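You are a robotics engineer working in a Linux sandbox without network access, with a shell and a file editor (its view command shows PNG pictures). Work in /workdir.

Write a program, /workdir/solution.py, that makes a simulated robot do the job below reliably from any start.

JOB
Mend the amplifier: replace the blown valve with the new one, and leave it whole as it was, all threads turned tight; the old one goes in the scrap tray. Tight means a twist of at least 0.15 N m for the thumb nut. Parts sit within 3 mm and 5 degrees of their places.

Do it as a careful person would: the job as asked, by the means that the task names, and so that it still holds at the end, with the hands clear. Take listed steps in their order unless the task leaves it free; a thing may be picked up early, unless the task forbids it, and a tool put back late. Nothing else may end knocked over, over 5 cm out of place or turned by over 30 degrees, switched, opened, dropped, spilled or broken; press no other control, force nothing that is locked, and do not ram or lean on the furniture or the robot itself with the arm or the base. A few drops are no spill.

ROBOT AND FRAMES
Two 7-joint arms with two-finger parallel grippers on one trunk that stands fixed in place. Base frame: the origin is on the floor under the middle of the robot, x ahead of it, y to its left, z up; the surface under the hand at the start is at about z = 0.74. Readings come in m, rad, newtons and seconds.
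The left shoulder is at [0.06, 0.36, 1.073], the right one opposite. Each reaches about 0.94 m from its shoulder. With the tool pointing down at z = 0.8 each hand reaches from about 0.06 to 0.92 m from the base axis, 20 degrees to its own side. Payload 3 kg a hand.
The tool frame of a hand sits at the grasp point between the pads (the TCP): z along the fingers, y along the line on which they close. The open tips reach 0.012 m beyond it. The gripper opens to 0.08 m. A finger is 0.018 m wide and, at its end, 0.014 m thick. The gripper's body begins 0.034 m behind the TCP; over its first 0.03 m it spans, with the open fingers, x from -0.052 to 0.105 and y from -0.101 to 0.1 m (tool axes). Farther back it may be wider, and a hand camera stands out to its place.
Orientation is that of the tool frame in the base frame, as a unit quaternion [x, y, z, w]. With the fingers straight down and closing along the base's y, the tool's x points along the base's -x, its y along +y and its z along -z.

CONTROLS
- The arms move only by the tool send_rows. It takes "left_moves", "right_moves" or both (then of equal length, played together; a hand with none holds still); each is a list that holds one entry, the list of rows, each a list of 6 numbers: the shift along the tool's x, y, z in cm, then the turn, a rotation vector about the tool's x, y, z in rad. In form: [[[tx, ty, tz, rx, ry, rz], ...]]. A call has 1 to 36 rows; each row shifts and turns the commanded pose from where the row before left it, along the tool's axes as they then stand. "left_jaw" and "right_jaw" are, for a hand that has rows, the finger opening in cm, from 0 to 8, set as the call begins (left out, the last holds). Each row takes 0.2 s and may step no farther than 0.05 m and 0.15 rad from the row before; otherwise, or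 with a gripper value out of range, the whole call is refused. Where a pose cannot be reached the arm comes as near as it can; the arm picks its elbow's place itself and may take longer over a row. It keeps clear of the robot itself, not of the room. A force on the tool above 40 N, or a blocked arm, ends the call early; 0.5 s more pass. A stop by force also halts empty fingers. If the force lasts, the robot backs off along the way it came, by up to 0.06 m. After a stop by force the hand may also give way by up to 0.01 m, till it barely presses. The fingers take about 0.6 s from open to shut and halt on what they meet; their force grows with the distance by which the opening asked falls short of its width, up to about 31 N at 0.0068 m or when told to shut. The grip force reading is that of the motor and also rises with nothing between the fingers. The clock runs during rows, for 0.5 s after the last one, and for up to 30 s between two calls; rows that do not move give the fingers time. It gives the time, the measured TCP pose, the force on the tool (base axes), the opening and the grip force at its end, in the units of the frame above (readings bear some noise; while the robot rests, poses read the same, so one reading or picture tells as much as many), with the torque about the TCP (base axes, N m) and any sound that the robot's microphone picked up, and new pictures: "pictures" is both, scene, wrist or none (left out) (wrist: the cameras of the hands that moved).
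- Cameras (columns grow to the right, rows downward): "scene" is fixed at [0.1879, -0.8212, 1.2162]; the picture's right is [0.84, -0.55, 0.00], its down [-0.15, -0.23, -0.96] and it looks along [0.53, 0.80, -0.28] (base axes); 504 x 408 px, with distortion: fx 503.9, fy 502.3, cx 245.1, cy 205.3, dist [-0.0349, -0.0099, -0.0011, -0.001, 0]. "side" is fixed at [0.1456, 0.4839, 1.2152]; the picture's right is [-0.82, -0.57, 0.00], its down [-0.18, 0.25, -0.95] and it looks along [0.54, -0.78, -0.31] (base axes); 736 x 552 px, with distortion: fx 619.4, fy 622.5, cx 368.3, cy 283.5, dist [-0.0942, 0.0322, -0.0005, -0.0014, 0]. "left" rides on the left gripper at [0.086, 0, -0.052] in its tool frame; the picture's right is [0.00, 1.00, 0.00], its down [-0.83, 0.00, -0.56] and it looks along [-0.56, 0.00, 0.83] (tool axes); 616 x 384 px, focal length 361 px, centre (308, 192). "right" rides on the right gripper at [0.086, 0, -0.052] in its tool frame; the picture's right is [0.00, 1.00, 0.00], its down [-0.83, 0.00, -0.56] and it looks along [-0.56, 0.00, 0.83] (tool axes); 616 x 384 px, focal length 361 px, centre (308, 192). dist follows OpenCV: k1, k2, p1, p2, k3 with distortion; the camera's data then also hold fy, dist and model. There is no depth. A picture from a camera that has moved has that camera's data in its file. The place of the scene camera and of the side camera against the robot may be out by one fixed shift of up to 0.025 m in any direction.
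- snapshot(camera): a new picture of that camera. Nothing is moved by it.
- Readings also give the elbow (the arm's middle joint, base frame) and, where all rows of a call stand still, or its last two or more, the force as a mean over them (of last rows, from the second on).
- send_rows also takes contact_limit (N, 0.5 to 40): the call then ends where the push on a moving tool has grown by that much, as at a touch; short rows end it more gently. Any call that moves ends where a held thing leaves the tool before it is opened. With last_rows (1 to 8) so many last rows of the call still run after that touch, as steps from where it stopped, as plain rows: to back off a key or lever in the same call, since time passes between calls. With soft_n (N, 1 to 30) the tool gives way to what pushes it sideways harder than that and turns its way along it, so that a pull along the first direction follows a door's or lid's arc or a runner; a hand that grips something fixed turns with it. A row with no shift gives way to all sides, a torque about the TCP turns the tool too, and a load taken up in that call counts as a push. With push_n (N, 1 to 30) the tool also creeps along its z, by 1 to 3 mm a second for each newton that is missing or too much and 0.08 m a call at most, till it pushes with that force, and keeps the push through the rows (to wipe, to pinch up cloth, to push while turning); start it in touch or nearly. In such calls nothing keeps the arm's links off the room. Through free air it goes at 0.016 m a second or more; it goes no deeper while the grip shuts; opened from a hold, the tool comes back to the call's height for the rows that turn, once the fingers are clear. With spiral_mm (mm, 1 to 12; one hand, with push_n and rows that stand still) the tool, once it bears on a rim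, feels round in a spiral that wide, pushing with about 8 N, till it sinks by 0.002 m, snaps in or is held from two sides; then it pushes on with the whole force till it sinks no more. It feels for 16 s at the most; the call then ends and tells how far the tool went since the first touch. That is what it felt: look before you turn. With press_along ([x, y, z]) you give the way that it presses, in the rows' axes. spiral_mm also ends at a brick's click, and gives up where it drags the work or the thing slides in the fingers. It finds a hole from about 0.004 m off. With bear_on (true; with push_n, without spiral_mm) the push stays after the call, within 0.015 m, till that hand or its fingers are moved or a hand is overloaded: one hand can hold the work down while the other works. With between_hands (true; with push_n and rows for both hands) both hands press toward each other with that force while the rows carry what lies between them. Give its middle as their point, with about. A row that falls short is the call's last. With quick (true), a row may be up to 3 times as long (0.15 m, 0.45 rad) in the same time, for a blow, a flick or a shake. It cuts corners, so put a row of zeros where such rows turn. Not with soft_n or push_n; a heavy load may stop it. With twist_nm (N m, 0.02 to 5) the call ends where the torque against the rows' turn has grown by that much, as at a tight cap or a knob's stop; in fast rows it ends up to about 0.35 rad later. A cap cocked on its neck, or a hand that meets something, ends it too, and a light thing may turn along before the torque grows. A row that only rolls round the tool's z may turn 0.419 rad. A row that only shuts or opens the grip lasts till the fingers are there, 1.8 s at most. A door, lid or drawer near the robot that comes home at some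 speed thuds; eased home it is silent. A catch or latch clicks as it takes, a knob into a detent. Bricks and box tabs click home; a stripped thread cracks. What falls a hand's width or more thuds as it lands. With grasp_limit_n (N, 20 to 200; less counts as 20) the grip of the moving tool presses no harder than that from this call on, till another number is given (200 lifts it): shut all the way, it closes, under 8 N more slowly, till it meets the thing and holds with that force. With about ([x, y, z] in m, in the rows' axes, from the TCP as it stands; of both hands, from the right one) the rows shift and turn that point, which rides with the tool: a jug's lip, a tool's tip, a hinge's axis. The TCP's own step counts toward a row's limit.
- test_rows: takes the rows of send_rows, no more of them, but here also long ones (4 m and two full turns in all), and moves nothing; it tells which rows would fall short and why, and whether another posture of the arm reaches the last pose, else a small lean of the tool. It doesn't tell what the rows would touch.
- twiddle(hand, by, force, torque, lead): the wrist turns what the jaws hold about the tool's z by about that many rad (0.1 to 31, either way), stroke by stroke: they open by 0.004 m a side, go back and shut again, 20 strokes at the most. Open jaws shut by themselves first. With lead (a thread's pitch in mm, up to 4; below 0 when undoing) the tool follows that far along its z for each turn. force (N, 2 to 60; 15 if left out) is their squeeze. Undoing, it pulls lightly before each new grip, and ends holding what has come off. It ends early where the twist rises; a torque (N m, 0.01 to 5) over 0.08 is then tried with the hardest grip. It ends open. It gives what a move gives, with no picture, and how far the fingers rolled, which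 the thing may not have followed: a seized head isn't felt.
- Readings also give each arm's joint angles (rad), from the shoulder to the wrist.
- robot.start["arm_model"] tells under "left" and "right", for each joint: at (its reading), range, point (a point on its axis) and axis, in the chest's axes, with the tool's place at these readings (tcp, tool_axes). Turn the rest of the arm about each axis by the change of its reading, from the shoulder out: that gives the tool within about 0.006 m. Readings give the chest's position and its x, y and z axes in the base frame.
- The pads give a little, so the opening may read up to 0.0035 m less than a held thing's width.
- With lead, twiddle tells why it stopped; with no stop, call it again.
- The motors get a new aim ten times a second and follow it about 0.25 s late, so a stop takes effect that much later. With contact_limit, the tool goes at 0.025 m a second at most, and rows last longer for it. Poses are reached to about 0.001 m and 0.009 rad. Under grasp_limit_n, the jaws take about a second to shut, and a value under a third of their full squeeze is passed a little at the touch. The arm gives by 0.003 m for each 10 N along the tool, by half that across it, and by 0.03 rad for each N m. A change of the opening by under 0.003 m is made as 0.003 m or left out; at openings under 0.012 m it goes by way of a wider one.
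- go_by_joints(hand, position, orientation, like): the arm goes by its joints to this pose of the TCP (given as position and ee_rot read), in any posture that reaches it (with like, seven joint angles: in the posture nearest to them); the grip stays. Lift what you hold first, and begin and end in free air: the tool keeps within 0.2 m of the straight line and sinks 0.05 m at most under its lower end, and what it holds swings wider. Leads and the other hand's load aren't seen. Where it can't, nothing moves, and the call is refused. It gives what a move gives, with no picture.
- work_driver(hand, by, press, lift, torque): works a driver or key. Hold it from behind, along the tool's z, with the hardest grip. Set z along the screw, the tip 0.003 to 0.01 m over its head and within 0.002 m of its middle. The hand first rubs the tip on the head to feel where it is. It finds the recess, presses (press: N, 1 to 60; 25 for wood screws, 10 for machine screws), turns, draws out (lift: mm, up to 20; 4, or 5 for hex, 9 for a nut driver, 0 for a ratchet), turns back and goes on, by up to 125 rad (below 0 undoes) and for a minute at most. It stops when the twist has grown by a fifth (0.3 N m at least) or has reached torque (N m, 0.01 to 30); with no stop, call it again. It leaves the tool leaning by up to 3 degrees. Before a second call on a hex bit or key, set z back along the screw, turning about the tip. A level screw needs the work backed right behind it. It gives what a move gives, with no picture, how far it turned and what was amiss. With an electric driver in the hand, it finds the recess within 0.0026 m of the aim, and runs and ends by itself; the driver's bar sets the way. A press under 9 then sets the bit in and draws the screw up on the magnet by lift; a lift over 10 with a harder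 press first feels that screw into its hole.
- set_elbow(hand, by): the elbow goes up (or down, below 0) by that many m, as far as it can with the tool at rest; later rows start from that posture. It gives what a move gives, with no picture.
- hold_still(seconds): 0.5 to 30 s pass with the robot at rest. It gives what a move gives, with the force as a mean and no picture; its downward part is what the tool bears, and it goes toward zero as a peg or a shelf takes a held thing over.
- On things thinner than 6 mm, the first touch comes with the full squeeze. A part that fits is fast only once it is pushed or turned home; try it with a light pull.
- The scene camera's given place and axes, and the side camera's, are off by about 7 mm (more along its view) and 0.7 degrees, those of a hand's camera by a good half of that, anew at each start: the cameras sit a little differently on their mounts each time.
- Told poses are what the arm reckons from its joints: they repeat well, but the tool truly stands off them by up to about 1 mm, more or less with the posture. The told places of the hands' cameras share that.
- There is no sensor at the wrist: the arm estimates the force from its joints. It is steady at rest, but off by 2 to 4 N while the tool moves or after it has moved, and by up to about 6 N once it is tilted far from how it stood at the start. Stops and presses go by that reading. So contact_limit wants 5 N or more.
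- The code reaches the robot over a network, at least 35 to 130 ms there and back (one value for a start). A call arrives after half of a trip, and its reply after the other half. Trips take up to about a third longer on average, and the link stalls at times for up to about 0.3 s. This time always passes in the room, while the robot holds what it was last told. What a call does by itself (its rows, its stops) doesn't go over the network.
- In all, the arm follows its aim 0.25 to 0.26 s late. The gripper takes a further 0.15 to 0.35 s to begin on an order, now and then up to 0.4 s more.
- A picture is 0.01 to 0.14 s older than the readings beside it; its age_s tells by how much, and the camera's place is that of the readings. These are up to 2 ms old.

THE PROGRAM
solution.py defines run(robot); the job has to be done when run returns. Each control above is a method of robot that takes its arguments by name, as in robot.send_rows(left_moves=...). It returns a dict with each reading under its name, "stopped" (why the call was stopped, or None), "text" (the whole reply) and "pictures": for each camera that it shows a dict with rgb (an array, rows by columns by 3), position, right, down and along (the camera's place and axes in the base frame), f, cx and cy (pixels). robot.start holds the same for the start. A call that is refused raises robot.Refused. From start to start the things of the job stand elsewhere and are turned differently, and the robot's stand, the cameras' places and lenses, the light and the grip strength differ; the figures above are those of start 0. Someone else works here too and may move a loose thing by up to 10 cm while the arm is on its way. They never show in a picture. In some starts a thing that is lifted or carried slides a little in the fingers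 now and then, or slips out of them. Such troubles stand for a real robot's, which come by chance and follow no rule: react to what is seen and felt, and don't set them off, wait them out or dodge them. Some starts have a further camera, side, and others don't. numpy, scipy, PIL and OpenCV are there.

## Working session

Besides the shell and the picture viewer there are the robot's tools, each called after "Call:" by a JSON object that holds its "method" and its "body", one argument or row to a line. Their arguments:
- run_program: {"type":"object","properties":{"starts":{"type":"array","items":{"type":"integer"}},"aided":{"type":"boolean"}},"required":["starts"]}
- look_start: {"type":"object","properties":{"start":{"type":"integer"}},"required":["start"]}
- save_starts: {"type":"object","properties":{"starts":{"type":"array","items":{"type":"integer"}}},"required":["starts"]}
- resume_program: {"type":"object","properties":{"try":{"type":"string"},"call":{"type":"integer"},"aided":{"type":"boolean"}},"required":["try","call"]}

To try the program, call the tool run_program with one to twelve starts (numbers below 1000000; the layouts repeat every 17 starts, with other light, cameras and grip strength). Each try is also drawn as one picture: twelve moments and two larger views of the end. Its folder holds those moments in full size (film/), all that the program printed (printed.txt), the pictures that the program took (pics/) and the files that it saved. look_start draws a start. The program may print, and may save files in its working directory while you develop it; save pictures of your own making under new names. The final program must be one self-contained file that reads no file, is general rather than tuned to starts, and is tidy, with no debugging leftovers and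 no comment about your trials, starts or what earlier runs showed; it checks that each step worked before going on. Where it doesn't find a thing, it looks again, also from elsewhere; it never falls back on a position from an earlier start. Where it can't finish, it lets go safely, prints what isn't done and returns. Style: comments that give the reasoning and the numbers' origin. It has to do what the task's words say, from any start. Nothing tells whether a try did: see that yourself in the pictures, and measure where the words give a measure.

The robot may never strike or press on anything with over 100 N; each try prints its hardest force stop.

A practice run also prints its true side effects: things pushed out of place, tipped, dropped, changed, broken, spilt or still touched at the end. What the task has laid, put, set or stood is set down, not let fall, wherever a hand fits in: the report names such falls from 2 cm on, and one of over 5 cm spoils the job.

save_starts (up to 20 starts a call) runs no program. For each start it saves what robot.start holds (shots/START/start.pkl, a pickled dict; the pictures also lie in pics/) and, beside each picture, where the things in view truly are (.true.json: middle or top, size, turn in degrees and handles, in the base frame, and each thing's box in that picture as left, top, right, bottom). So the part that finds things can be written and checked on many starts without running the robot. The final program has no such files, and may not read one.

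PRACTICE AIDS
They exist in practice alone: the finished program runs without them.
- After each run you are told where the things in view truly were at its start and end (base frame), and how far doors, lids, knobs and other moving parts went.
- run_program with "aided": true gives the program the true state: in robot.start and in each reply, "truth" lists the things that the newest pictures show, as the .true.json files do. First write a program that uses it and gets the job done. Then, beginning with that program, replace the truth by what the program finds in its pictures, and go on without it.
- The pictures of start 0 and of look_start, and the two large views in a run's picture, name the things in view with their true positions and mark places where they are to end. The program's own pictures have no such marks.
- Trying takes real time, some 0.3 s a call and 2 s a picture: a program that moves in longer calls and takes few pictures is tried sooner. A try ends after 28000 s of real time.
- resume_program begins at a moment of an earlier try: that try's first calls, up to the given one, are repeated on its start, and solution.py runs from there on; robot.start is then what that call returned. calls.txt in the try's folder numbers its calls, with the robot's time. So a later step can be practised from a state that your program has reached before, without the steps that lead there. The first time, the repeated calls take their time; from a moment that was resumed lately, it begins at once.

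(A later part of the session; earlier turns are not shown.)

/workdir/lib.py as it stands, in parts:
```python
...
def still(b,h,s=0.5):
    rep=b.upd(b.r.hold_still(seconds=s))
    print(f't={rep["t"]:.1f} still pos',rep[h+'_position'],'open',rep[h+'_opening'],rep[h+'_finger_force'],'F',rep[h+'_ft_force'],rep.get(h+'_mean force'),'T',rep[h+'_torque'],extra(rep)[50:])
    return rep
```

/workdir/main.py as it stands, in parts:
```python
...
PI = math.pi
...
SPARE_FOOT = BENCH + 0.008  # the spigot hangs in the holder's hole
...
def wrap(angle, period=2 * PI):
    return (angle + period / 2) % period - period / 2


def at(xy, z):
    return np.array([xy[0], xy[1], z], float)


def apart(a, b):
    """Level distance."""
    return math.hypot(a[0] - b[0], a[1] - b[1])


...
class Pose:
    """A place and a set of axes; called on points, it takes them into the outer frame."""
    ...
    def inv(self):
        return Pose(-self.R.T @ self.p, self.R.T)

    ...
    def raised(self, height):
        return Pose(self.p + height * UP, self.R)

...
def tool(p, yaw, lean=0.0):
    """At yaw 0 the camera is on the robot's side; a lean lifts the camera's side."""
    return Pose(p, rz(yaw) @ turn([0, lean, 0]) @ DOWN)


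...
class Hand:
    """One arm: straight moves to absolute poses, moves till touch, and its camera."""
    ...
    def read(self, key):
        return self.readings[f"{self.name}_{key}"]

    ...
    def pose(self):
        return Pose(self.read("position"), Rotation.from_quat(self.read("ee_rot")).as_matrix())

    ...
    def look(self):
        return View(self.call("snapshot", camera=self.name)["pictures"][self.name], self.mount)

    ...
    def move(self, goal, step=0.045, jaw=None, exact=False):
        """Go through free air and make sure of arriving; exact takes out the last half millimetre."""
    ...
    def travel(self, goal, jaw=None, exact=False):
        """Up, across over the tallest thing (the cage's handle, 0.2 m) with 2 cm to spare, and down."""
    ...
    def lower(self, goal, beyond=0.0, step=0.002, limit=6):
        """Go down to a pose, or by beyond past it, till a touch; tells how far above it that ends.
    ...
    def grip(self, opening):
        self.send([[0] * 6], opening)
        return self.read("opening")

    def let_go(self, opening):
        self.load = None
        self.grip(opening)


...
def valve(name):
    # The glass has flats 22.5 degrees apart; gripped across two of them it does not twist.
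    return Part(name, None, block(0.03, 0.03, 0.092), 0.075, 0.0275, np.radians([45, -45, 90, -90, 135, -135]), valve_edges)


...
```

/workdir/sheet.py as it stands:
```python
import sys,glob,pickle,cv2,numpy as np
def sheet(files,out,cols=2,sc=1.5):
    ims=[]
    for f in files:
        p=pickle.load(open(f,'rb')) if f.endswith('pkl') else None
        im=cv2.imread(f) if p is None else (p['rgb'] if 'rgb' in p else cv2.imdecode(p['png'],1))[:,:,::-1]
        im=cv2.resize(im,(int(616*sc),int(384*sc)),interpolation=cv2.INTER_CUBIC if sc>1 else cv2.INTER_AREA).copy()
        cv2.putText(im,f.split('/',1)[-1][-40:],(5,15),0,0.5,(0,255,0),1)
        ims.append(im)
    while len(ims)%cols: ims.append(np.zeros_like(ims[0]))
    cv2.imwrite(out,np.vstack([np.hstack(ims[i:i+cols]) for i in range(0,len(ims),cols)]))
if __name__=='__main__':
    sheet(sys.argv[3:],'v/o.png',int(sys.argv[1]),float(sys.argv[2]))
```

Call:
{"method": "run_program", "body": {
  "starts": [0,2,5,10],
  "aided": true
}}

```text
start 0: the program ran to its end; ended at 166 s after 144 calls; force stops 1, the hardest at 102 N; side effects: none; picture: runs/016_start0/film.png
truly, at the start (base frame, m): valve retainer middle [0.706, -0.195, 0.884], turned -90.0 degrees; valve cage middle [0.706, -0.195, 0.864], turned -90.0 degrees; valve middle [0.706, -0.15, 0.837], turned -90.0 degrees; valve middle [0.554, -0.271, 0.794], turned -101.0 degrees; thumb nut middle [0.706, -0.195, 0.895], turned -90.0 degrees; thumb nut middle [0.706, -0.094, 0.922], turned -90.0 degrees; thumb nut middle [0.706, -0.296, 0.922], turned -90.0 degrees; blown valve middle [0.706, -0.24, 0.837], turned -90.0 degrees; scrap top [0.565, -0.108, 0.744], turned -78.0 degrees; valve holder middle [0.554,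 -0.271, 0.751], turned -101.0 degrees; diffuser block middle [0.591, -0.483, 0.781], turned -96.0 degrees; diffuser block middle [0.515, -0.485, 0.757], turned -90.0 degrees; scrap tray middle [0.565, -0.108, 0.757], turned -78.0 degrees; diffuser block middle [0.667, -0.483, 0.781], turned -91.0 degrees; diffuser block middle [0.515, -0.56, 0.757], turned -84.0 degrees; diffuser block middle [0.588, -0.56, 0.769], turned -87.0 degrees
truly, at the end (base frame, m): valve retainer middle [0.706, -0.195, 0.884], turned -90.0 degrees; valve cage middle [0.706, -0.195, 0.864], turned -90.0 degrees; valve middle [0.706, -0.15, 0.837], turned -90.0 degrees; valve middle [0.554, -0.271, 0.794], turned -101.0 degrees; thumb nut middle [0.706, -0.195, 0.895], turned -90.0 degrees; thumb nut middle [0.706, -0.094, 0.922], turned -90.0 degrees; thumb nut middle [0.607, -0.104, 0.751], turned -104.0 degrees; blown valve middle [0.706, -0.24, 0.837], turned -90.0 degrees; scrap top [0.565, -0.108, 0.744], turned -78.0 degrees
Stopped: the right hand did not get to [ 0.606 -0.104  0.799]: stopped in row 5 (right hand): the force on the tool passed its limit at 102 N (the readings are from after the stop); the commanded pose is now the measured one. Not done: undo the right cage nut; undo the left cage nut; lift off the cage; undo the retainer's nut; lift off the retainer; tell which valve is blown; lay the blown valve in the tray; fit the new valve; put the retainer back; do up the retainer's nut; put the cage back; do up the right cage nut; do up the left cage nut.

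start 2: the program ran to its end; ended at 700 s after 503 calls; force stops 1, the hardest at 40 N; side effects: wj amp is still touched; wj valve right is still touched; picture: runs/016_start2/film.png
truly, at the start (base frame, m): valve retainer middle [0.706, 0.055, 0.884], turned -90.0 degrees; valve cage middle [0.706, 0.055, 0.864], turned -90.0 degrees; valve middle [0.706, 0.1, 0.837], turned -90.0 degrees; valve middle [0.577, -0.085, 0.794], turned -67.0 degrees; thumb nut middle [0.706, 0.055, 0.895], turned -90.0 degrees; thumb nut middle [0.706, 0.156, 0.922], turned -90.0 degrees; thumb nut middle [0.706, -0.046, 0.922], turned -90.0 degrees; blown valve middle [0.706, 0.01, 0.837], turned -90.0 degrees; scrap top [0.563, 0.09, 0.744], turned -117.0 degrees; diffuser block middle [0.591, -0.233, 0.781], turned -96.0 degrees; diffuser block middle [0.667, -0.233, 0.781], turned -91.0 degrees; valve holder middle [0.577, -0.085, 0.751], turned -67.0 degrees; diffuser block middle [0.515, -0.235, 0.757], turned -90.0 degrees; diffuser block middle [0.743, -0.23, 0.793], turned -95.0 degrees; diffuser block middle [0.588, -0.31, 0.769], turned -87.0 degrees; diffuser block middle [0.515, -0.31, 0.757], turned -84.0 degrees
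truly, at the end (base frame, m): valve retainer middle [0.435, 0.39, 0.744], turned -89.0 degrees; valve cage middle [0.705, 0.359, 0.814], turned -180.0 degrees; valve middle [0.705, 0.099, 0.837], turned -90.0 degrees; valve middle [0.709, 0.002, 0.854], turned -93.0 degrees; thumb nut middle [0.523, 0.595, 0.747], turned 51.0 degrees; thumb nut middle [0.408, 0.52, 0.747], turned 44.0 degrees; thumb nut middle [0.494, 0.515, 0.747], turned 73.0 degrees; blown valve middle [0.559, 0.103, 0.76], turned -128.0 degrees; valve amplifier middle [0.742, 0.055, 0.832], turned -90.0 degrees; valve holder middle [0.577, -0.085, 0.751], turned -67.0 degrees; scrap tray middle [0.563, 0.09, 0.757], turned -117.0 degrees; diffuser block middle [0.743, -0.23, 0.793], turned -95.0 degrees; diffuser block middle [0.667, -0.233, 0.781], turned -91.0 degrees; diffuser block middle [0.819, -0.23, 0.793], turned -92.0 degrees; diffuser block middle [0.591, -0.233, 0.781], turned -96.0 degrees; amplifier leaflet middle [1.037, 0.055, 0.873], turned -90.0 degrees
Stopped: the new valve does not go home. Not done: fit the new valve; put the retainer back; do up the retainer's nut; put the cage back; do up the right cage nut; do up the left cage nut.

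start 5: the program ran to its end; ended at 904 s after 700 calls; force stops 0; side effects: none; picture: runs/016_start5/film.png
truly, at the start (base frame, m): valve retainer middle [0.656, 0.005, 0.884], turned -90.0 degrees; valve cage middle [0.656, 0.005, 0.864], turned -90.0 degrees; valve middle [0.656, 0.05, 0.837], turned -90.0 degrees; valve middle [0.631, -0.196, 0.794], turned -113.0 degrees; thumb nut middle [0.656, 0.005, 0.895], turned -90.0 degrees; thumb nut middle [0.656, 0.106, 0.922], turned -90.0 degrees; thumb nut middle [0.656, -0.096, 0.922], turned -90.0 degrees; blown valve middle [0.656, -0.04, 0.837], turned -90.0 degrees; scrap top [0.497, 0.06, 0.744], turned -94.0 degrees; diffuser block middle [0.541, -0.283, 0.781], turned -96.0 degrees; diffuser block middle [0.617, -0.283, 0.781], turned -91.0 degrees; diffuser block middle [0.693, -0.28, 0.793], turned -95.0 degrees; diffuser block middle [0.538, -0.36, 0.769], turned -87.0 degrees; diffuser block middle [0.465, -0.285, 0.757], turned -90.0 degrees; diffuser block middle [0.465, -0.36, 0.757], turned -84.0 degrees; diffuser block middle [0.538, -0.435, 0.757], turned -95.0 degrees
truly, at the end (base frame, m): valve retainer middle [0.656, 0.006, 0.884], turned -90.0 degrees; valve cage middle [0.654, 0.316, 0.814], turned 1.0 degrees; valve middle [0.656, 0.05, 0.837], turned -90.0 degrees; valve middle [0.656, -0.04, 0.837], turned -90.0 degrees; thumb nut middle [0.656, 0.005, 0.895], turned -64.0 degrees; thumb nut middle [0.384, 0.371, 0.747], turned 13.0 degrees; thumb nut middle [0.379, 0.29, 0.747], turned 43.0 degrees; blown valve middle [0.498, 0.058, 0.76], turned -119.0 degrees; scrap top [0.499, 0.06, 0.744], turned -94.0 degrees; diffuser block middle [0.465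, -0.51, 0.757], turned -85.0 degrees
Stopped: could not pick up the cage. Not done: put the cage back; do up the right cage nut; do up the left cage nut.

start 10: the program ran to its end; ended at 954 s after 697 calls; force stops 0; side effects: none; picture: runs/016_start10/film.png
truly, at the start (base frame, m): valve retainer middle [0.656, 0.005, 0.884], turned -90.0 degrees; valve cage middle [0.656, 0.005, 0.864], turned -90.0 degrees; valve middle [0.656, 0.05, 0.837], turned -90.0 degrees; valve middle [0.534, -0.173, 0.794], turned -89.0 degrees; thumb nut middle [0.656, 0.005, 0.895], turned -90.0 degrees; thumb nut middle [0.656, 0.106, 0.922], turned -90.0 degrees; thumb nut middle [0.656, -0.096, 0.922], turned -90.0 degrees; blown valve middle [0.656, -0.04, 0.837], turned -90.0 degrees; scrap top [0.502, -0.033, 0.744], turned -168.0 degrees; diffuser block middle [0.541, -0.283, 0.781], turned -96.0 degrees; diffuser block middle [0.617, -0.283, 0.781], turned -91.0 degrees; diffuser block middle [0.538, -0.36, 0.769], turned -87.0 degrees; diffuser block middle [0.693, -0.28, 0.793], turned -95.0 degrees; diffuser block middle [0.465, -0.285, 0.757], turned -90.0 degrees; diffuser block middle [0.465, -0.36, 0.757], turned -84.0 degrees; valve holder middle [0.534, -0.173, 0.751], turned -89.0 degrees
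truly, at the end (base frame, m): valve retainer middle [0.656, 0.006, 0.884], turned -90.0 degrees; valve cage middle [0.68, 0.305, 0.814], turned -180.0 degrees; valve middle [0.656, 0.05, 0.837], turned -90.0 degrees; valve middle [0.656, -0.04, 0.837], turned -90.0 degrees; thumb nut middle [0.656, 0.005, 0.895], turned -95.0 degrees; thumb nut middle [0.765, 0.49, 0.747], turned 14.0 degrees; thumb nut middle [0.464, 0.459, 0.747], turned 75.0 degrees; blown valve middle [0.499, -0.03, 0.76], turned 125.0 degrees; scrap top [0.506, -0.036, 0.744], turned -168.0 degrees; diffuser block middle [0.465, -0.51, 0.757], turned -85.0 degrees
Stopped: could not pick up the cage. Not done: put the cage back; do up the right cage nut; do up the left cage nut.
```

```bash
cd /workdir && echo "== 0"; grep -n -A40 "HOLD right cage" runs/016_start0/log.txt | cut -c1-260 | cut -d: -f2- | sed 's/^[0-9]*-//' | head -40
```

```text
== 0
    HOLD right cage nut at [0.7044, -0.2944, 0.9322] yaw -0.0 tilt 0.0 ERR [-0.6, 0.6, 0.2] yaw -1.0 truetilt 1 sup0 0.94 slid [0.0, 0.0, -0.0] [0.0, 0.0, 0.0]
#111 t=139 r undo_nut>carry>unscrew>lift>move  p=[0.7053, -0.2946, 0.9597] yaw=-2.749 q7=-3.16 el=1.31 F=[-0.6, -0.8, -2.8] Tz=0.04 o=0.0238 g=31.1 
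#112 t=139 r undo_nut>carry>set_down>travel>move  p=[0.7051, -0.2949, 0.9736] yaw=-2.751 q7=-3.17 el=1.32 F=[0.0, -2.7, -1.8] Tz=0.15 o=0.0238 g=30.9 
 thud | stopped in row 7 (right hand): the held thing left the tool; the commanded pose is now the measur
    TROUBLE the right cage nut slipped out of the fingers
 8.0} p=[0.5871, -0.0668, 0.9742] yaw=2.947 q7=-2.21 el=1.35 F=[0.1, -2.0, -0.1] Tz=0.06 o=0.0799 g=0.0 
#117 t=144 r undo_nut>carry>find_fallen>move  p=[0.5868, -0.0667, 1.0039] yaw=2.947 q7=-2.24 el=1.35 F=[0.8, -1.4, -0.8] Tz=0.0 o=0.0799 g=0.1 
#119 t=146 r undo_nut>carry>find_fallen>travel>move  p=[0.5823, -0.1206, 1.116] yaw=1.509 q7=-1.05 el=1.38 F=[-0.5, -2.2, -1.6] Tz=0.01 o=0.0799 g=0.0 
#120 t=146 PIC p018_right_carry-find_fallen.pkl
#122 t=147 r undo_nut>carry>find_fallen>travel>move  p=[0.6269, -0.1018, 1.115] yaw=2.413 q7=-1.88 el=1.36 F=[-1.1, -2.7, -0.1] Tz=0.02 o=0.0799 g=0.2 
#123 t=147 PIC p019_right_carry-find_fallen.pkl
#125 t=150 r undo_nut>carry>find_fallen>travel>move  p=[0.542, -0.0966, 1.1153] yaw=0.606 q7=-0.12 el=1.39 F=[-0.2, -1.5, 0.1] Tz=0.12 o=0.0799 g=0.1 
#126 t=150 PIC p020_right_carry-find_fallen.pkl
    FALLEN right cage nut at [0.6066, -0.1028, 0.7524] yaw -33.6 tilt 0.0 ERR [-0.4, 1.2, 1.4] yaw -19.6 truetilt 0
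 8.0} p=[0.6038, -0.151, 0.9721] yaw=1.514 q7=-1.04 el=1.36 F=[-0.4, -2.2, 0.9] Tz=-0.07 o=0.0799 g=0.1 
 8.0} p=[0.6033, -0.151, 0.9064] yaw=1.509 q7=-0.98 el=1.34 F=[0.1, -0.2, -0.7] Tz=0.38 o=0.0799 g=0.0 
#131 t=153 PIC p021_right_fetch-locate.pkl
    SIGHT right cage nut at [0.6064, -0.1039, 0.7524] yaw -0.0 tilt 0.0 ERR [-0.6, 0.1, 1.4] yaw 14.0 truetilt 0
#133 t=155 r undo_nut>carry>take>fetch>travel>move  p=[0.6031, -0.1516, 0.9717] yaw=1.509 q7=-1.04 el=1.36 F=[0.2, 0.1, -0.9] Tz=0.1 o=0.0799 g=0.1 
 4.3999999999999995} p=[0.6068, -0.104, 0.9717] yaw=1.569 q7=-1.00 el=1.35 F=[0.4, -3.6, -1.2] Tz=0.0 o=0.044 g=0.1 
 4.3999999999999995} p=[0.6067, -0.1033, 0.8942] yaw=1.568 q7=-0.94 el=1.33 F=[-1.9, -2.7, 0.5] Tz=0.04 o=0.044 g=0.0 stopped in row 5 (right hand): the force on the tool passed its limit at 1
 stopped in row 5 (right hand): the force on the tool passed its limit at 102 N (the readings are from after the stop); the commanded pose is now the measured one
 5.0} p=[0.2992, 0.6202, 1.1507] yaw=-0.000 q7=-0.04 el=1.24 F=[0.7, 1.3, -1.1] Tz=0.01 o=0.0499 g=0.0 
#138 t=160 l stand_clear>travel>move  p=[0.2992, 0.6202, 1.1507] yaw=-0.000 q7=-0.04 el=1.24 F=[0.6, 1.2, -1.0] Tz=0.01 o=0.0499 g=0.0 
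 5.0} p=[0.6065, -0.1033, 0.8944] yaw=1.568 q7=-0.94 el=1.33 F=[-1.0, -2.4, -1.1] Tz=0.08 o=0.0499 g=0.0 
#141 t=163 r stand_clear>travel>move  p=[0.6078, -0.1038, 0.9722] yaw=1.568 q7=-1.00 el=1.35 F=[-0.3, -1.2, -2.2] Tz=0.14 o=0.0499 g=0.0 
#143 t=166 r stand_clear>travel>move  p=[0.3004, -0.6189, 1.1524] yaw=-0.004 q7=-0.77 el=1.37 F=[1.0, -1.9, -1.5] Tz=-0.11 o=0.0499 g=0.0 
cpu 8
#144 t=166 PIC p022_scene_.pkl
```

```bash
cd /workdir && for s in 2 5 10; do echo "== $s"; grep -E "^    " runs/016_start$s/log.txt | grep -A100 "CHECK retainer at" | cut -c1-175; done; grep -E "FALLEN" runs/016_start10/log.txt; grep -h "force on the tool passed" runs/01[56]_start2/log.txt | cut -c1-300
```

```text
== 2
    CHECK retainer at [0.4354, 0.3904, 0.774] yaw -0.1 tilt 0.2 ERR [0.4, 0.4, 0.0] yaw -0.1 truetilt 0 sup0 0.83 slid [-0.1, -0.3, -0.1] [0.1, -0.2, -0.0]
    SIGHT scrap tray at [0.5614, 0.0914, 0.7575] yaw 153.3 tilt 0.0 ERR [-1.6, 1.4, 0.5] yaw -179.7 truetilt 0
    HOLD blown valve at [0.706, 0.0085, 0.8375] yaw -0.1 tilt 0.0 ERR [-0.0, -1.5, 0.5] yaw -0.1 truetilt 0 sup0 0.56 slid [-0.0, 0.0, 0.0] [0.0, 0.0, 0.0]
    CHECK blown valve at [0.7063, 0.0092, 0.8779] yaw -0.1 tilt 1.3 ERR [0.3, -0.8, -0.1] yaw -0.1 truetilt 0 sup0 0.56 slid [-0.3, -0.0, 0.3] [0.0, 1.2, 0.0]
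    SIGHT scrap tray at [0.5624, 0.0905, 0.7575] yaw 153.0 tilt 0.0 ERR [-0.6, 0.5, 0.5] yaw -180.0 truetilt 0
    SIGHT scrap tray at [0.5635, 0.0921, 0.7575] yaw 152.5 tilt 0.0 ERR [0.5, 2.1, 0.5] yaw 179.5 truetilt 0
    SIGHT new valve at [0.5772, -0.0863, 0.794] yaw 22.4 tilt 0.0 ERR [0.2, -1.3, 0.0] yaw -0.6 truetilt 0
    MARK new valve at [0.5787, -0.0847, 0.794] yaw 21.8 tilt 0.0 ERR [1.7, 0.3, 0.0] yaw -1.2 truetilt 0
    SIGHT new valve at [0.5777, -0.0859, 0.794] yaw 21.8 tilt 0.0 ERR [0.7, -0.9, 0.0] yaw -1.2 truetilt 0
    HOLD new valve at [0.5781, -0.0874, 0.794] yaw 21.7 tilt 0.0 ERR [0.1, -2.4, -0.0] yaw -1.3 truetilt 0 sup0 0.70 slid [-0.0, -0.0, 0.0] [0.0, 0.0, 0.0]
    CHECK new valve at [0.7062, 0.0139, 0.8719] yaw 0.1 tilt 3.4 ERR [0.2, 1.9, 4.9] yaw -0.9 truetilt 0 sup0 0.70 slid [6.1, -0.4, -4.7] [0.0, -3.5, 0.0]
    CHECK new valve at [0.7064, 0.0108, 0.8686] yaw -0.0 tilt 1.6 ERR [-0.6, 2.8, 5.6] yaw -1.0 truetilt 3 sup0 0.70 slid [7.4, -0.3, -5.4] [-0.0, -4.9, 0.1]
    CHECK new valve at [0.7057, 0.0091, 0.8684] yaw -0.3 tilt 0.8 ERR [-0.3, 2.1, 6.4] yaw -1.3 truetilt 6 sup0 0.70 slid [7.4, -0.2, -5.8] [0.2, -4.9, 0.1]
    CHECK new valve at [0.7065, 0.0096, 0.868] yaw -0.2 tilt 0.4 ERR [-0.5, 2.6, 6.0] yaw -1.2 truetilt 5 sup0 0.70 slid [7.9, -0.0, -5.8] [0.1, -5.3, 0.1]
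    TROUBLE the new valve does not go home
== 5
    CHECK retainer at [0.5001, -0.1099, 0.7732] yaw -0.0 tilt 0.1 ERR [0.1, -0.9, 0.2] yaw -0.0 truetilt 0 sup0 0.85 slid [0.1, -0.3, 0.2] [-0.1, -0.1, 0.1]
    SIGHT scrap tray at [0.4968, 0.06, 0.7575] yaw 175.8 tilt 0.0 ERR [-0.2, 0.0, 0.5] yaw 179.8 truetilt 0
    HOLD blown valve at [0.6546, -0.0386, 0.8375] yaw 0.0 tilt 0.0 ERR [-1.4, 1.4, 0.5] yaw 0.0 truetilt 0 sup0 0.44 slid [-0.0, 0.0, 0.0] [0.0, 0.0, 0.0]
    CHECK blown valve at [0.6546, -0.0394, 0.8781] yaw 0.0 tilt 1.5 ERR [-0.4, 0.6, 0.1] yaw 0.0 truetilt 0 sup0 0.44 slid [-0.4, -0.6, 0.3] [-0.7, 1.4, 0.0]
    SIGHT scrap tray none; truth [([0.497, 0.06, 0.757], 0)]
    SIGHT scrap tray none; truth [([0.497, 0.06, 0.757], 0)]
    SIGHT scrap tray none; truth [([0.497, 0.06, 0.757], 0)]
    SIGHT scrap tray at [0.5055, 0.059, 0.7575] yaw 175.9 tilt 0.0 ERR [8.5, -1.0, 0.5] yaw 179.9 truetilt 0
    SIGHT scrap tray at [0.4985, 0.0615, 0.7575] yaw 176.4 tilt 0.0 ERR [-0.5, 1.5, 0.5] yaw -179.6 truetilt 0
    SIGHT new valve at [0.6299, -0.1958, 0.794] yaw 67.0 tilt 0.0 ERR [-1.1, 0.2, 0.0] yaw 90.0 truetilt 0
    MARK new valve at [0.6306, -0.1965, 0.794] yaw -22.9 tilt 0.0 ERR [-0.4, -0.5, 0.0] yaw 0.1 truetilt 0
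    SIGHT new valve at [0.6298, -0.1954, 0.794] yaw -22.9 tilt 0.0 ERR [-1.2, 0.6, 0.0] yaw 0.1 truetilt 0
    HOLD new valve at [0.6294, -0.1951, 0.794] yaw -22.9 tilt 0.0 ERR [-0.6, 0.9, -0.0] yaw 0.1 truetilt 1 sup0 0.68 slid [-0.0, 0.0, 0.0] [0.0, 0.0, 0.0]
    CHECK new valve at [0.6547, -0.0404, 0.8656] yaw -0.1 tilt 2.3 ERR [-1.3, 0.6, -2.4] yaw -0.1 truetilt 1 sup0 0.68 slid [0.3, 0.6, 1.7] [0.9, -2.0, -0.0]
    MARK new valve at [0.6562, -0.04, 0.8375] yaw -0.7 tilt 0.0 ERR [0.2, -0.0, 0.5] yaw -0.7 truetilt 0
    SIGHT retainer at [0.4997, -0.1102, 0.744] yaw -0.1 tilt 0.0 ERR [-0.3, -1.2, 0.0] yaw -0.1 truetilt 0
    SIGHT retainer none; truth [([0.5, -0.109, 0.744], 0)]
    SIGHT retainer at [0.5, -0.11, 0.744] yaw -0.0 tilt 0.0 ERR [0.0, -1.0, 0.0] yaw -0.0 truetilt 0
    SIGHT retainer none; truth [([0.5, -0.109, 0.744], 0)]
    SIGHT retainer at [0.5002, -0.1098, 0.744] yaw -0.0 tilt 0.0 ERR [0.2, -0.8, 0.0] yaw -0.0 truetilt 0
    SIGHT retainer none; truth [([0.5, -0.109, 0.744], 0)]
    SIGHT retainer at [0.4999, -0.1105, 0.744] yaw -0.1 tilt 0.0 ERR [-0.1, -1.5, 0.0] yaw -0.1 truetilt 0
    SIGHT retainer at [0.4999, -0.1099, 0.744] yaw -0.1 tilt 0.0 ERR [-0.1, -0.9, 0.0] yaw -0.1 truetilt 0
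    HOLD retainer at [0.5, -0.1101, 0.744] yaw -0.1 tilt 0.0 ERR [0.0, -1.1, -0.0] yaw -0.1 truetilt 0 sup0 0.85 slid [-0.0, 0.0, 0.0] [0.0, 0.0, 0.0]
    CHECK retainer at [0.6568, 0.0052, 0.9084] yaw -0.0 tilt 0.1 ERR [0.8, -0.8, -0.6] yaw -0.0 truetilt 0 sup0 0.85 slid [-0.0, -0.1, 0.3] [0.1, 0.0, -0.0]
    CHECK retainer at [0.6564, 0.0046, 0.902] yaw -0.0 tilt 0.1 ERR [0.4, -0.4, 0.0] yaw -0.0 truetilt 0 sup0 0.85 slid [-0.3, -0.1, 0.3] [0.1, 0.1, -0.1]
    SIGHT retainer's nut at [0.4133, 0.4452, 0.747] yaw -0.0 tilt 0.0 ERR [0.3, -0.8, 0.0] yaw -147.0 truetilt 0
    SIGHT retainer's nut at [0.4129, 0.446, 0.747] yaw -0.0 tilt 0.0 ERR [-0.1, 0.0, 0.0] yaw -147.0 truetilt 0
    HOLD retainer's nut at [0.4142, 0.4449, 0.747] yaw 0.0 tilt 0.0 ERR [1.2, -0.1, 0.0] yaw -147.0 truetilt 0 sup0 0.93 slid [0.0, 0.0, -0.0] [0.0, 0.0, 0.0]
    CHECK retainer's nut at [0.6558, 0.0041, 0.9208] yaw -87.8 tilt 0.3 ERR [-0.2, -1.9, -0.2] yaw -146.8 truetilt 1 sup0 0.93 slid [-0.1, 0.4, -0.3] [-0.1, -0.2, -0.0]
    CHECK retainer's nut at [0.6564, 0.0048, 0.9132] yaw -87.8 tilt 0.5 ERR [0.4, -1.2, 0.2] yaw -146.8 truetilt 1 sup0 0.93 slid [0.0, 0.5, -0.4] [-0.1, -0.1, -0.0]
    SIGHT cage at [0.6537, 0.3163, 0.8145] yaw 90.5 tilt 0.0 ERR [-0.3, 0.3, 0.5] yaw -0.5 truetilt 0
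    SIGHT cage none; truth [([0.654, 0.316, 0.814], 0)]
    SIGHT cage at [0.654, 0.3164, 0.8145] yaw 90.6 tilt 0.0 ERR [0.0, 0.4, 0.5] yaw -0.4 truetilt 0
    SIGHT cage none; truth [([0.654, 0.316, 0.814], 0)]
    SIGHT cage at [0.654, 0.3159, 0.8145] yaw 90.6 tilt 0.0 ERR [-0.0, -0.1, 0.5] yaw -0.4 truetilt 0
    SIGHT cage none; truth [([0.654, 0.316, 0.814], 0)]
    SIGHT cage at [0.6542, 0.3159, 0.8145] yaw 90.6 tilt 0.0 ERR [0.2, -0.1, 0.5] yaw -0.4 truetilt 0
    SIGHT cage none; truth [([0.654, 0.316, 0.814], 0)]
    SIGHT cage at [0.6541, 0.3159, 0.8145] yaw 90.6 tilt 0.0 ERR [0.1, -0.1, 0.5] yaw -0.4 truetilt 0
    SIGHT cage none; truth [([0.654, 0.316, 0.814], 0)]
    TROUBLE could not pick up the cage
== 10
    CHECK retainer at [0.4093, 0.3346, 0.7728] yaw 0.1 tilt 0.5 ERR [0.3, -0.4, 0.8] yaw 0.1 truetilt 0 sup0 0.81 slid [0.1, 0.1, 1.6] [0.0, -0.5, -0.1]
    SIGHT scrap tray at [0.5009, -0.0328, 0.7575] yaw 102.2 tilt 0.0 ERR [-1.1, 0.2, 0.5] yaw -179.8 truetilt 0
    HOLD blown valve at [0.6568, -0.0422, 0.8375] yaw -0.1 tilt 0.0 ERR [0.8, -2.2, 0.5] yaw -0.1 truetilt 0 sup0 0.45 slid [-0.0, 0.0, -0.0] [0.0, 0.0, 0.0]
    CHECK blown valve at [0.6572, -0.0414, 0.8771] yaw -0.2 tilt 0.9 ERR [1.2, -1.4, -0.9] yaw -0.2 truetilt 0 sup0 0.45 slid [-0.9, 0.2, 0.6] [0.2, -0.8, 0.0]
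    SIGHT scrap tray none; truth [([0.502, -0.033, 0.757], 0)]
    SIGHT scrap tray at [0.5037, -0.0323, 0.7575] yaw 101.7 tilt 0.0 ERR [1.7, 0.7, 0.5] yaw 179.7 truetilt 0
    SIGHT scrap tray at [0.5078, -0.0373, 0.7575] yaw 101.9 tilt 0.0 ERR [1.8, -1.3, 0.5] yaw 179.9 truetilt 0
    SIGHT new valve at [0.5351, -0.173, 0.794] yaw 0.8 tilt 0.0 ERR [1.1, 0.0, 0.0] yaw -0.2 truetilt 0
    MARK new valve at [0.5351, -0.1722, 0.794] yaw 1.2 tilt 0.0 ERR [1.1, 0.8, 0.0] yaw 0.2 truetilt 0
    SIGHT new valve at [0.535, -0.1721, 0.794] yaw 1.2 tilt 0.0 ERR [1.0, 0.9, 0.0] yaw 0.2 truetilt 0
    HOLD new valve at [0.5359, -0.1717, 0.794] yaw 1.2 tilt 0.0 ERR [0.9, 1.3, 0.0] yaw 0.2 truetilt 1 sup0 0.72 slid [0.0, 0.0, -0.0] [0.0, 0.0, 0.0]
    CHECK new valve at [0.6568, -0.0385, 0.8692] yaw 0.0 tilt 1.0 ERR [0.8, 0.5, 1.2] yaw 0.0 truetilt 1 sup0 0.72 slid [1.0, -0.2, -1.6] [-1.0, -0.4, 0.0]
    MARK new valve at [0.6572, -0.0388, 0.8375] yaw 0.2 tilt 0.0 ERR [1.2, 1.2, 0.5] yaw 0.2 truetilt 0
    SIGHT retainer at [0.4092, 0.335, 0.744] yaw -0.0 tilt 0.0 ERR [0.2, 0.0, 0.0] yaw -0.0 truetilt 0
    SIGHT retainer at [0.4092, 0.3364, 0.744] yaw -0.0 tilt 0.0 ERR [0.2, 1.4, 0.0] yaw -0.0 truetilt 0
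    HOLD retainer at [0.4091, 0.3349, 0.744] yaw -0.0 tilt 0.0 ERR [0.1, -0.1, -0.0] yaw -0.0 truetilt 0 sup0 0.76 slid [-0.0, -0.0, -0.0] [0.0, 0.0, 0.0]
    TROUBLE the retainer slipped out of the fingers
    FALLEN retainer at [0.4219, 0.3339, 0.7424] yaw -9.5 tilt 0.0 ERR [0.9, -0.1, -1.6] yaw -0.5 truetilt 0
    SIGHT retainer at [0.4211, 0.3336, 0.7424] yaw -9.6 tilt 0.0 ERR [0.1, -0.4, -1.6] yaw -0.6 truetilt 0
    SIGHT retainer at [0.4208, 0.3335, 0.7424] yaw -9.4 tilt 0.0 ERR [-0.2, -0.5, -1.6] yaw -0.4 truetilt 0
    HOLD retainer at [0.4204, 0.3333, 0.7424] yaw -9.5 tilt 0.0 ERR [-0.6, -0.7, -1.6] yaw -0.5 truetilt 0 sup0 0.83 slid [0.0, 0.0, -0.0] [0.0, 0.0, 0.0]
    CHECK retainer at [0.6565, 0.0054, 0.9095] yaw -0.1 tilt 0.6 ERR [0.5, -0.6, -1.5] yaw -0.1 truetilt 0 sup0 0.83 slid [0.4, -0.1, 0.2] [-0.3, -0.1, -0.1]
    CHECK retainer at [0.6565, 0.0053, 0.9022] yaw -0.1 tilt 0.1 ERR [-0.5, -0.7, -1.8] yaw -0.1 truetilt 1 sup0 0.83 slid [0.3, -0.1, -0.1] [-0.6, -0.1, -0.0]
    SIGHT retainer's nut at [0.3847, 0.4649, 0.747] yaw -0.0 tilt 0.0 ERR [-0.3, -0.1, 0.0] yaw -146.0 truetilt 0
    SIGHT retainer's nut at [0.3845, 0.4653, 0.747] yaw -0.0 tilt 0.0 ERR [-0.5, 0.3, 0.0] yaw -146.0 truetilt 0
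    HOLD retainer's nut at [0.3846, 0.4659, 0.747] yaw -0.0 tilt 0.0 ERR [0.6, 0.9, 0.0] yaw -146.0 truetilt 0 sup0 0.95 slid [-0.0, -0.0, 0.0] [0.0, 0.0, 0.0]
    CHECK retainer's nut at [0.6555, 0.0043, 0.9194] yaw -118.4 tilt 0.4 ERR [-0.5, -0.7, 0.4] yaw -145.4 truetilt 0 sup0 0.95 slid [-0.2, -0.1, -0.3] [-0.3, -0.1, 0.0]
    CHECK retainer's nut at [0.6559, 0.0051, 0.9124] yaw -118.4 tilt 0.3 ERR [-0.1, -0.9, -0.6] yaw -145.4 truetilt 1 sup0 0.95 slid [-0.6, -0.4, 0.3] [-0.3, -0.0, 0.0]
    SIGHT cage at [0.6802, 0.3054, 0.8145] yaw -90.0 tilt 0.0 ERR [0.2, 0.4, 0.5] yaw -0.0 truetilt 0
    SIGHT cage none; truth [([0.68, 0.305, 0.814], 0)]
    SIGHT cage at [0.6805, 0.3051, 0.8145] yaw -90.0 tilt 0.0 ERR [0.5, 0.1, 0.5] yaw -0.0 truetilt 0
    SIGHT cage none; truth [([0.68, 0.305, 0.814], 0)]
    SIGHT cage at [0.6805, 0.3053, 0.8145] yaw -90.0 tilt 0.0 ERR [0.5, 0.3, 0.5] yaw -0.0 truetilt 0
    SIGHT cage none; truth [([0.68, 0.305, 0.814], 0)]
    SIGHT cage at [0.68, 0.3052, 0.8145] yaw -90.0 tilt 0.0 ERR [-0.0, 0.2, 0.5] yaw -0.0 truetilt 0
    SIGHT cage none; truth [([0.68, 0.305, 0.814], 0)]
    SIGHT cage at [0.6804, 0.3052, 0.8145] yaw -90.0 tilt 0.0 ERR [0.4, 0.2, 0.5] yaw -0.0 truetilt 0
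    SIGHT cage none; truth [([0.68, 0.305, 0.814], 0)]
    TROUBLE could not pick up the cage
    FALLEN retainer at [0.4219, 0.3339, 0.7424] yaw -9.5 tilt 0.0 ERR [0.9, -0.1, -1.6] yaw -0.5 truetilt 0
#383 t=533 l lift_off>set_down>lower {'contact_limit': 6} p=[0.3997, 0.4602, 0.7526] yaw=0.004 q7=-1.31 el=1.23 F=[0.6, 1.7, 1.3] Tz=0.14 o=0.0338 g=30.6 stopped in row 7 (left hand): the force on the tool passed its limit at 40 N (the readings are from after the stop); the commanded pose is now the
#460 t=612 l fit_spare>carry>plug_in>push {'push_n': 8, 'spiral_mm': 4} p=[0.7064, 0.0043, 0.8826] yaw=-1.565 q7=-0.70 el=1.19 F=[-0.1, 0.2, 1.2] Tz=0.08 o=0.028 g=31.0 stopped in row 3 (left hand): the force on the tool passed its limit at 40 N (the readings are from after the stop); the commanded 
```

```bash
cd /workdir && ls runs/016_start5/*.pkl | sed 's/.*\///' | tail -n 42 | tr '\n' ' '; echo; ls runs/016_start2/*.pkl | sed 's/.*\///' | tail -n 12 | tr '\n' ' '; echo; grep -B1 -A1 "left the tool" runs/016_start10/log.txt | cut -c1-250; grep -h SPOT runs/016_start10/log.txt
```

```text
p043_right_close_on-take_hold.pkl p044_right_lay_in_tray-check_hold.pkl p045_right_lay_in_tray-locate.pkl p046_right_lay_in_tray-locate.pkl p047_right_lay_in_tray-locate.pkl p048_right_lay_in_tray-locate.pkl p049_right_carry-lay_in_tray.pkl p050_right_lay_in_tray-locate.pkl p051_right_fetch-locate.pkl p052_right_fetch-read_mark.pkl p053_right_fetch-read_mark.pkl p054_right_carry-fetch.pkl p055_right_close_on-take_hold.pkl p056_right_bring_over_seat-check_hold.pkl p057_right_fit_spare-read_mark.pkl p058_left_fetch-locate.pkl p059_left_carry-fetch.pkl p060_left_fetch-locate.pkl p061_left_carry-fetch.pkl p062_left_fetch-locate.pkl p063_left_carry-fetch.pkl p064_left_fetch-locate.pkl p065_left_carry-fetch.pkl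 p066_left_close_on-take_hold.pkl p067_left_bring_over_seat-check_hold.pkl p068_left_bring_over_seat-check_hold.pkl p069_left_fetch-locate.pkl p070_left_carry-fetch.pkl p071_left_close_on-take_hold.pkl p072_left_bring_over_seat-check_hold.pkl p073_left_bring_over_seat-check_hold.pkl p074_left_fetch-locate.pkl p075_left_carry-fetch.pkl p076_left_fetch-locate.pkl p077_left_carry-fetch.pkl p078_left_fetch-locate.pkl p079_left_carry-fetch.pkl p080_left_fetch-locate.pkl p081_left_carry-fetch.pkl p082_left_fetch-locate.pkl p083_left_carry-fetch.pkl p084_scene_.pkl 
p042_left_carry-lay_in_tray.pkl p043_left_lay_in_tray-locate.pkl p044_left_fetch-locate.pkl p045_left_fetch-read_mark.pkl p046_left_fetch-read_mark.pkl p047_left_carry-fetch.pkl p048_left_close_on-take_hold.pkl p049_left_bring_over_seat-check_hold.pkl p050_left_bring_over_seat-check_hold.pkl p051_left_bring_over_seat-check_hold.pkl p052_left_bring_over_seat-check_hold.pkl p053_scene_.pkl 
#496 t=643 l put_back>carry>fetch>lift>move  p=[0.4087, 0.3369, 0.7728] yaw=-1.574 q7=-0.51 el=1.17 F=[0.5, -1.6, -0.4] Tz=-0.03 o=0.0335 g=45.1 
#498 t=645 l put_back>carry>lay_on_seat>bring_over_seat>travel>move  p=[0.4091, 0.3368, 0.8826] yaw=-1.571 q7=-0.62 el=1.21 F=[0.5, -2.2, -0.1] Tz=0.2 o=0.0 g=22.8 stopped in row 4 (left hand): the held thing left the tool; the commanded pose is now 
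    TROUBLE the retainer slipped out of the fingers
    SPOT cage left [0.68, 0.305, 0.74] -1.57
    SPOT retainer left [0.41, 0.335, 0.74] 0.0
    SPOT right cage nut left [0.465, 0.46, 0.74] 0.0
    SPOT left cage nut left [0.765, 0.49, 0.74] 0.0
    SPOT retainer's nut left [0.385, 0.465, 0.74] 0.0
```

```bash
cd /workdir && r=runs/016_start5; q=runs/016_start2; python3 sheet.py 3 0.9 $r/p045* $r/p046* $r/p049* $r/p059* $r/p075* $r/p054* $q/p048* $q/p049* $q/p050*
```

```text
(no output)
```

View /workdir/v/o.png

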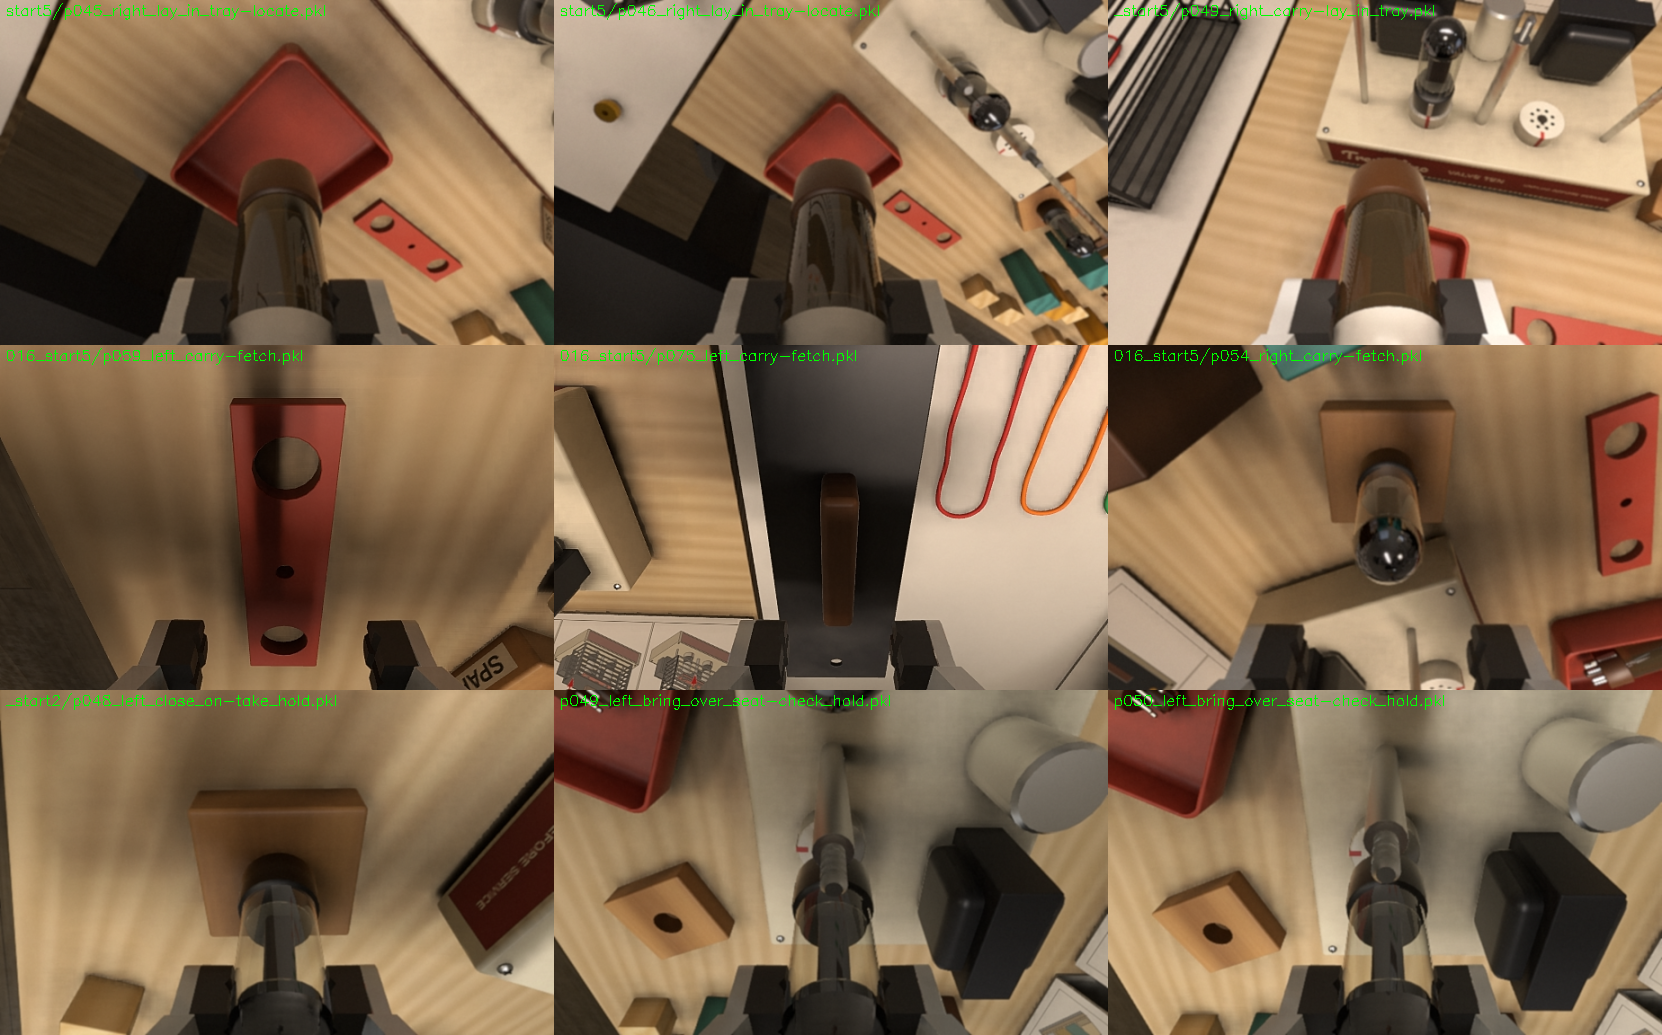

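```bash
cd /workdir && cat > exp_slip.py <<'E'
import numpy as np, math, main
from main import *
def run(robot):
    rd=dict(robot.start); L=Hand(robot,rd,'left'); h=Hand(robot,rd,'right'); log=open('log.txt','w',buffering=1)
    L.travel(L.rest)
    sp=[t for t in robot.start['truth'] if t['name']=='valve' and t['centre'][2]<0.81]
    if not sp:
        h.travel(tool((0.5,-0.2,1.15),0)); sp=[t for t in robot.snapshot(camera='right')['truth'] if t['name']=='valve' and t['centre'][2]<0.81]
    c=np.array(sp[0]['centre']); part=valve('v'); last=[None]
    raw=h.call
    def call(control,**k):
        r=raw(control,**k)
        T=[t for t in r.get('truth') or [] if t['name']=='valve']
        if h.load and T:
            t=min(T,key=lambda t:np.linalg.norm(t['centre']-h.pose.p)); q=h.pose.inv()(np.array(t['centre']))*1e3
            print(f"t={r['t']:.1f} {control} z={h.pose.p[2]:.3f} q={q.round(1).tolist()} tilt={t['tilt']} yaw={t['yaw']-round(math.degrees(h.pose.yaw))} o={h.read('opening')} g={h.read('finger_force')} {r['stopped'] or ''}",file=log)
        return r
    h.call=call
    try:
      for n in range(8):
        T=[t for t in robot.snapshot(camera='scene')['truth'] if t['name']=='valve' and t['centre'][2]<0.81]
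        if T: c=np.array(T[0]['centre'])
        g=tool(at(c,0.823),0.0 if c[1]<-10 else math.radians(T[0]['yaw']+90 if T else 0))
        g=tool(g.p,wrap(g.yaw,PI/8))
        h.travel(g.raised(0.14),jaw=0.05); h.move(g.raised(0.05),0.01,exact=True); r=h.call('snapshot',camera='right')
        c2=min([t for t in r['truth'] if t['name']=='valve'],key=lambda t:np.linalg.norm(t['centre']-g.p))['centre']
        if apart(c2,c)>0.003: print('moved',c,c2,file=log); continue
        h.lower(g,step=0.008,limit=8); h.grip(0); part.held=h.pose.inv()@Pose(at(c,SPARE_FOOT)); h.load=part
        print('GRIP',n,file=log); h.call('snapshot',camera='right')
        h.move(g.raised(0.025),0.005); h.move(g.raised(0.06),0.01)
        a=Pose(at((0.45,c[1]),g.p[2]+0.06),g.R)
        h.move(a,0.03); h.move(a.raised(0.1),0.02); h.call('hold_still',seconds=3); h.move(a,0.02); h.move(g.raised(0.06),0.03); h.call('snapshot',camera='right')
        h.move(g.raised(0.02),0.01); h.lower(g,0.002); h.let_go(0.05); h.move(g.raised(0.05),0.01)
    except Trouble as e:
        print('TROUBLE',e,rd['text'][-200:].replace('\n','|'),file=log); h.grip(0.08); h.move(h.aim.raised(0.1)); h.call('hold_still',seconds=3)
        print([t for t in h.call('snapshot',camera='right')['truth'] if t['name']=='valve'],file=log)
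E
cat > solution.py <<'E'
import sys
sys.path.insert(0,'/workdir')
from exp_slip import run
E
```

```text
(no output)
```

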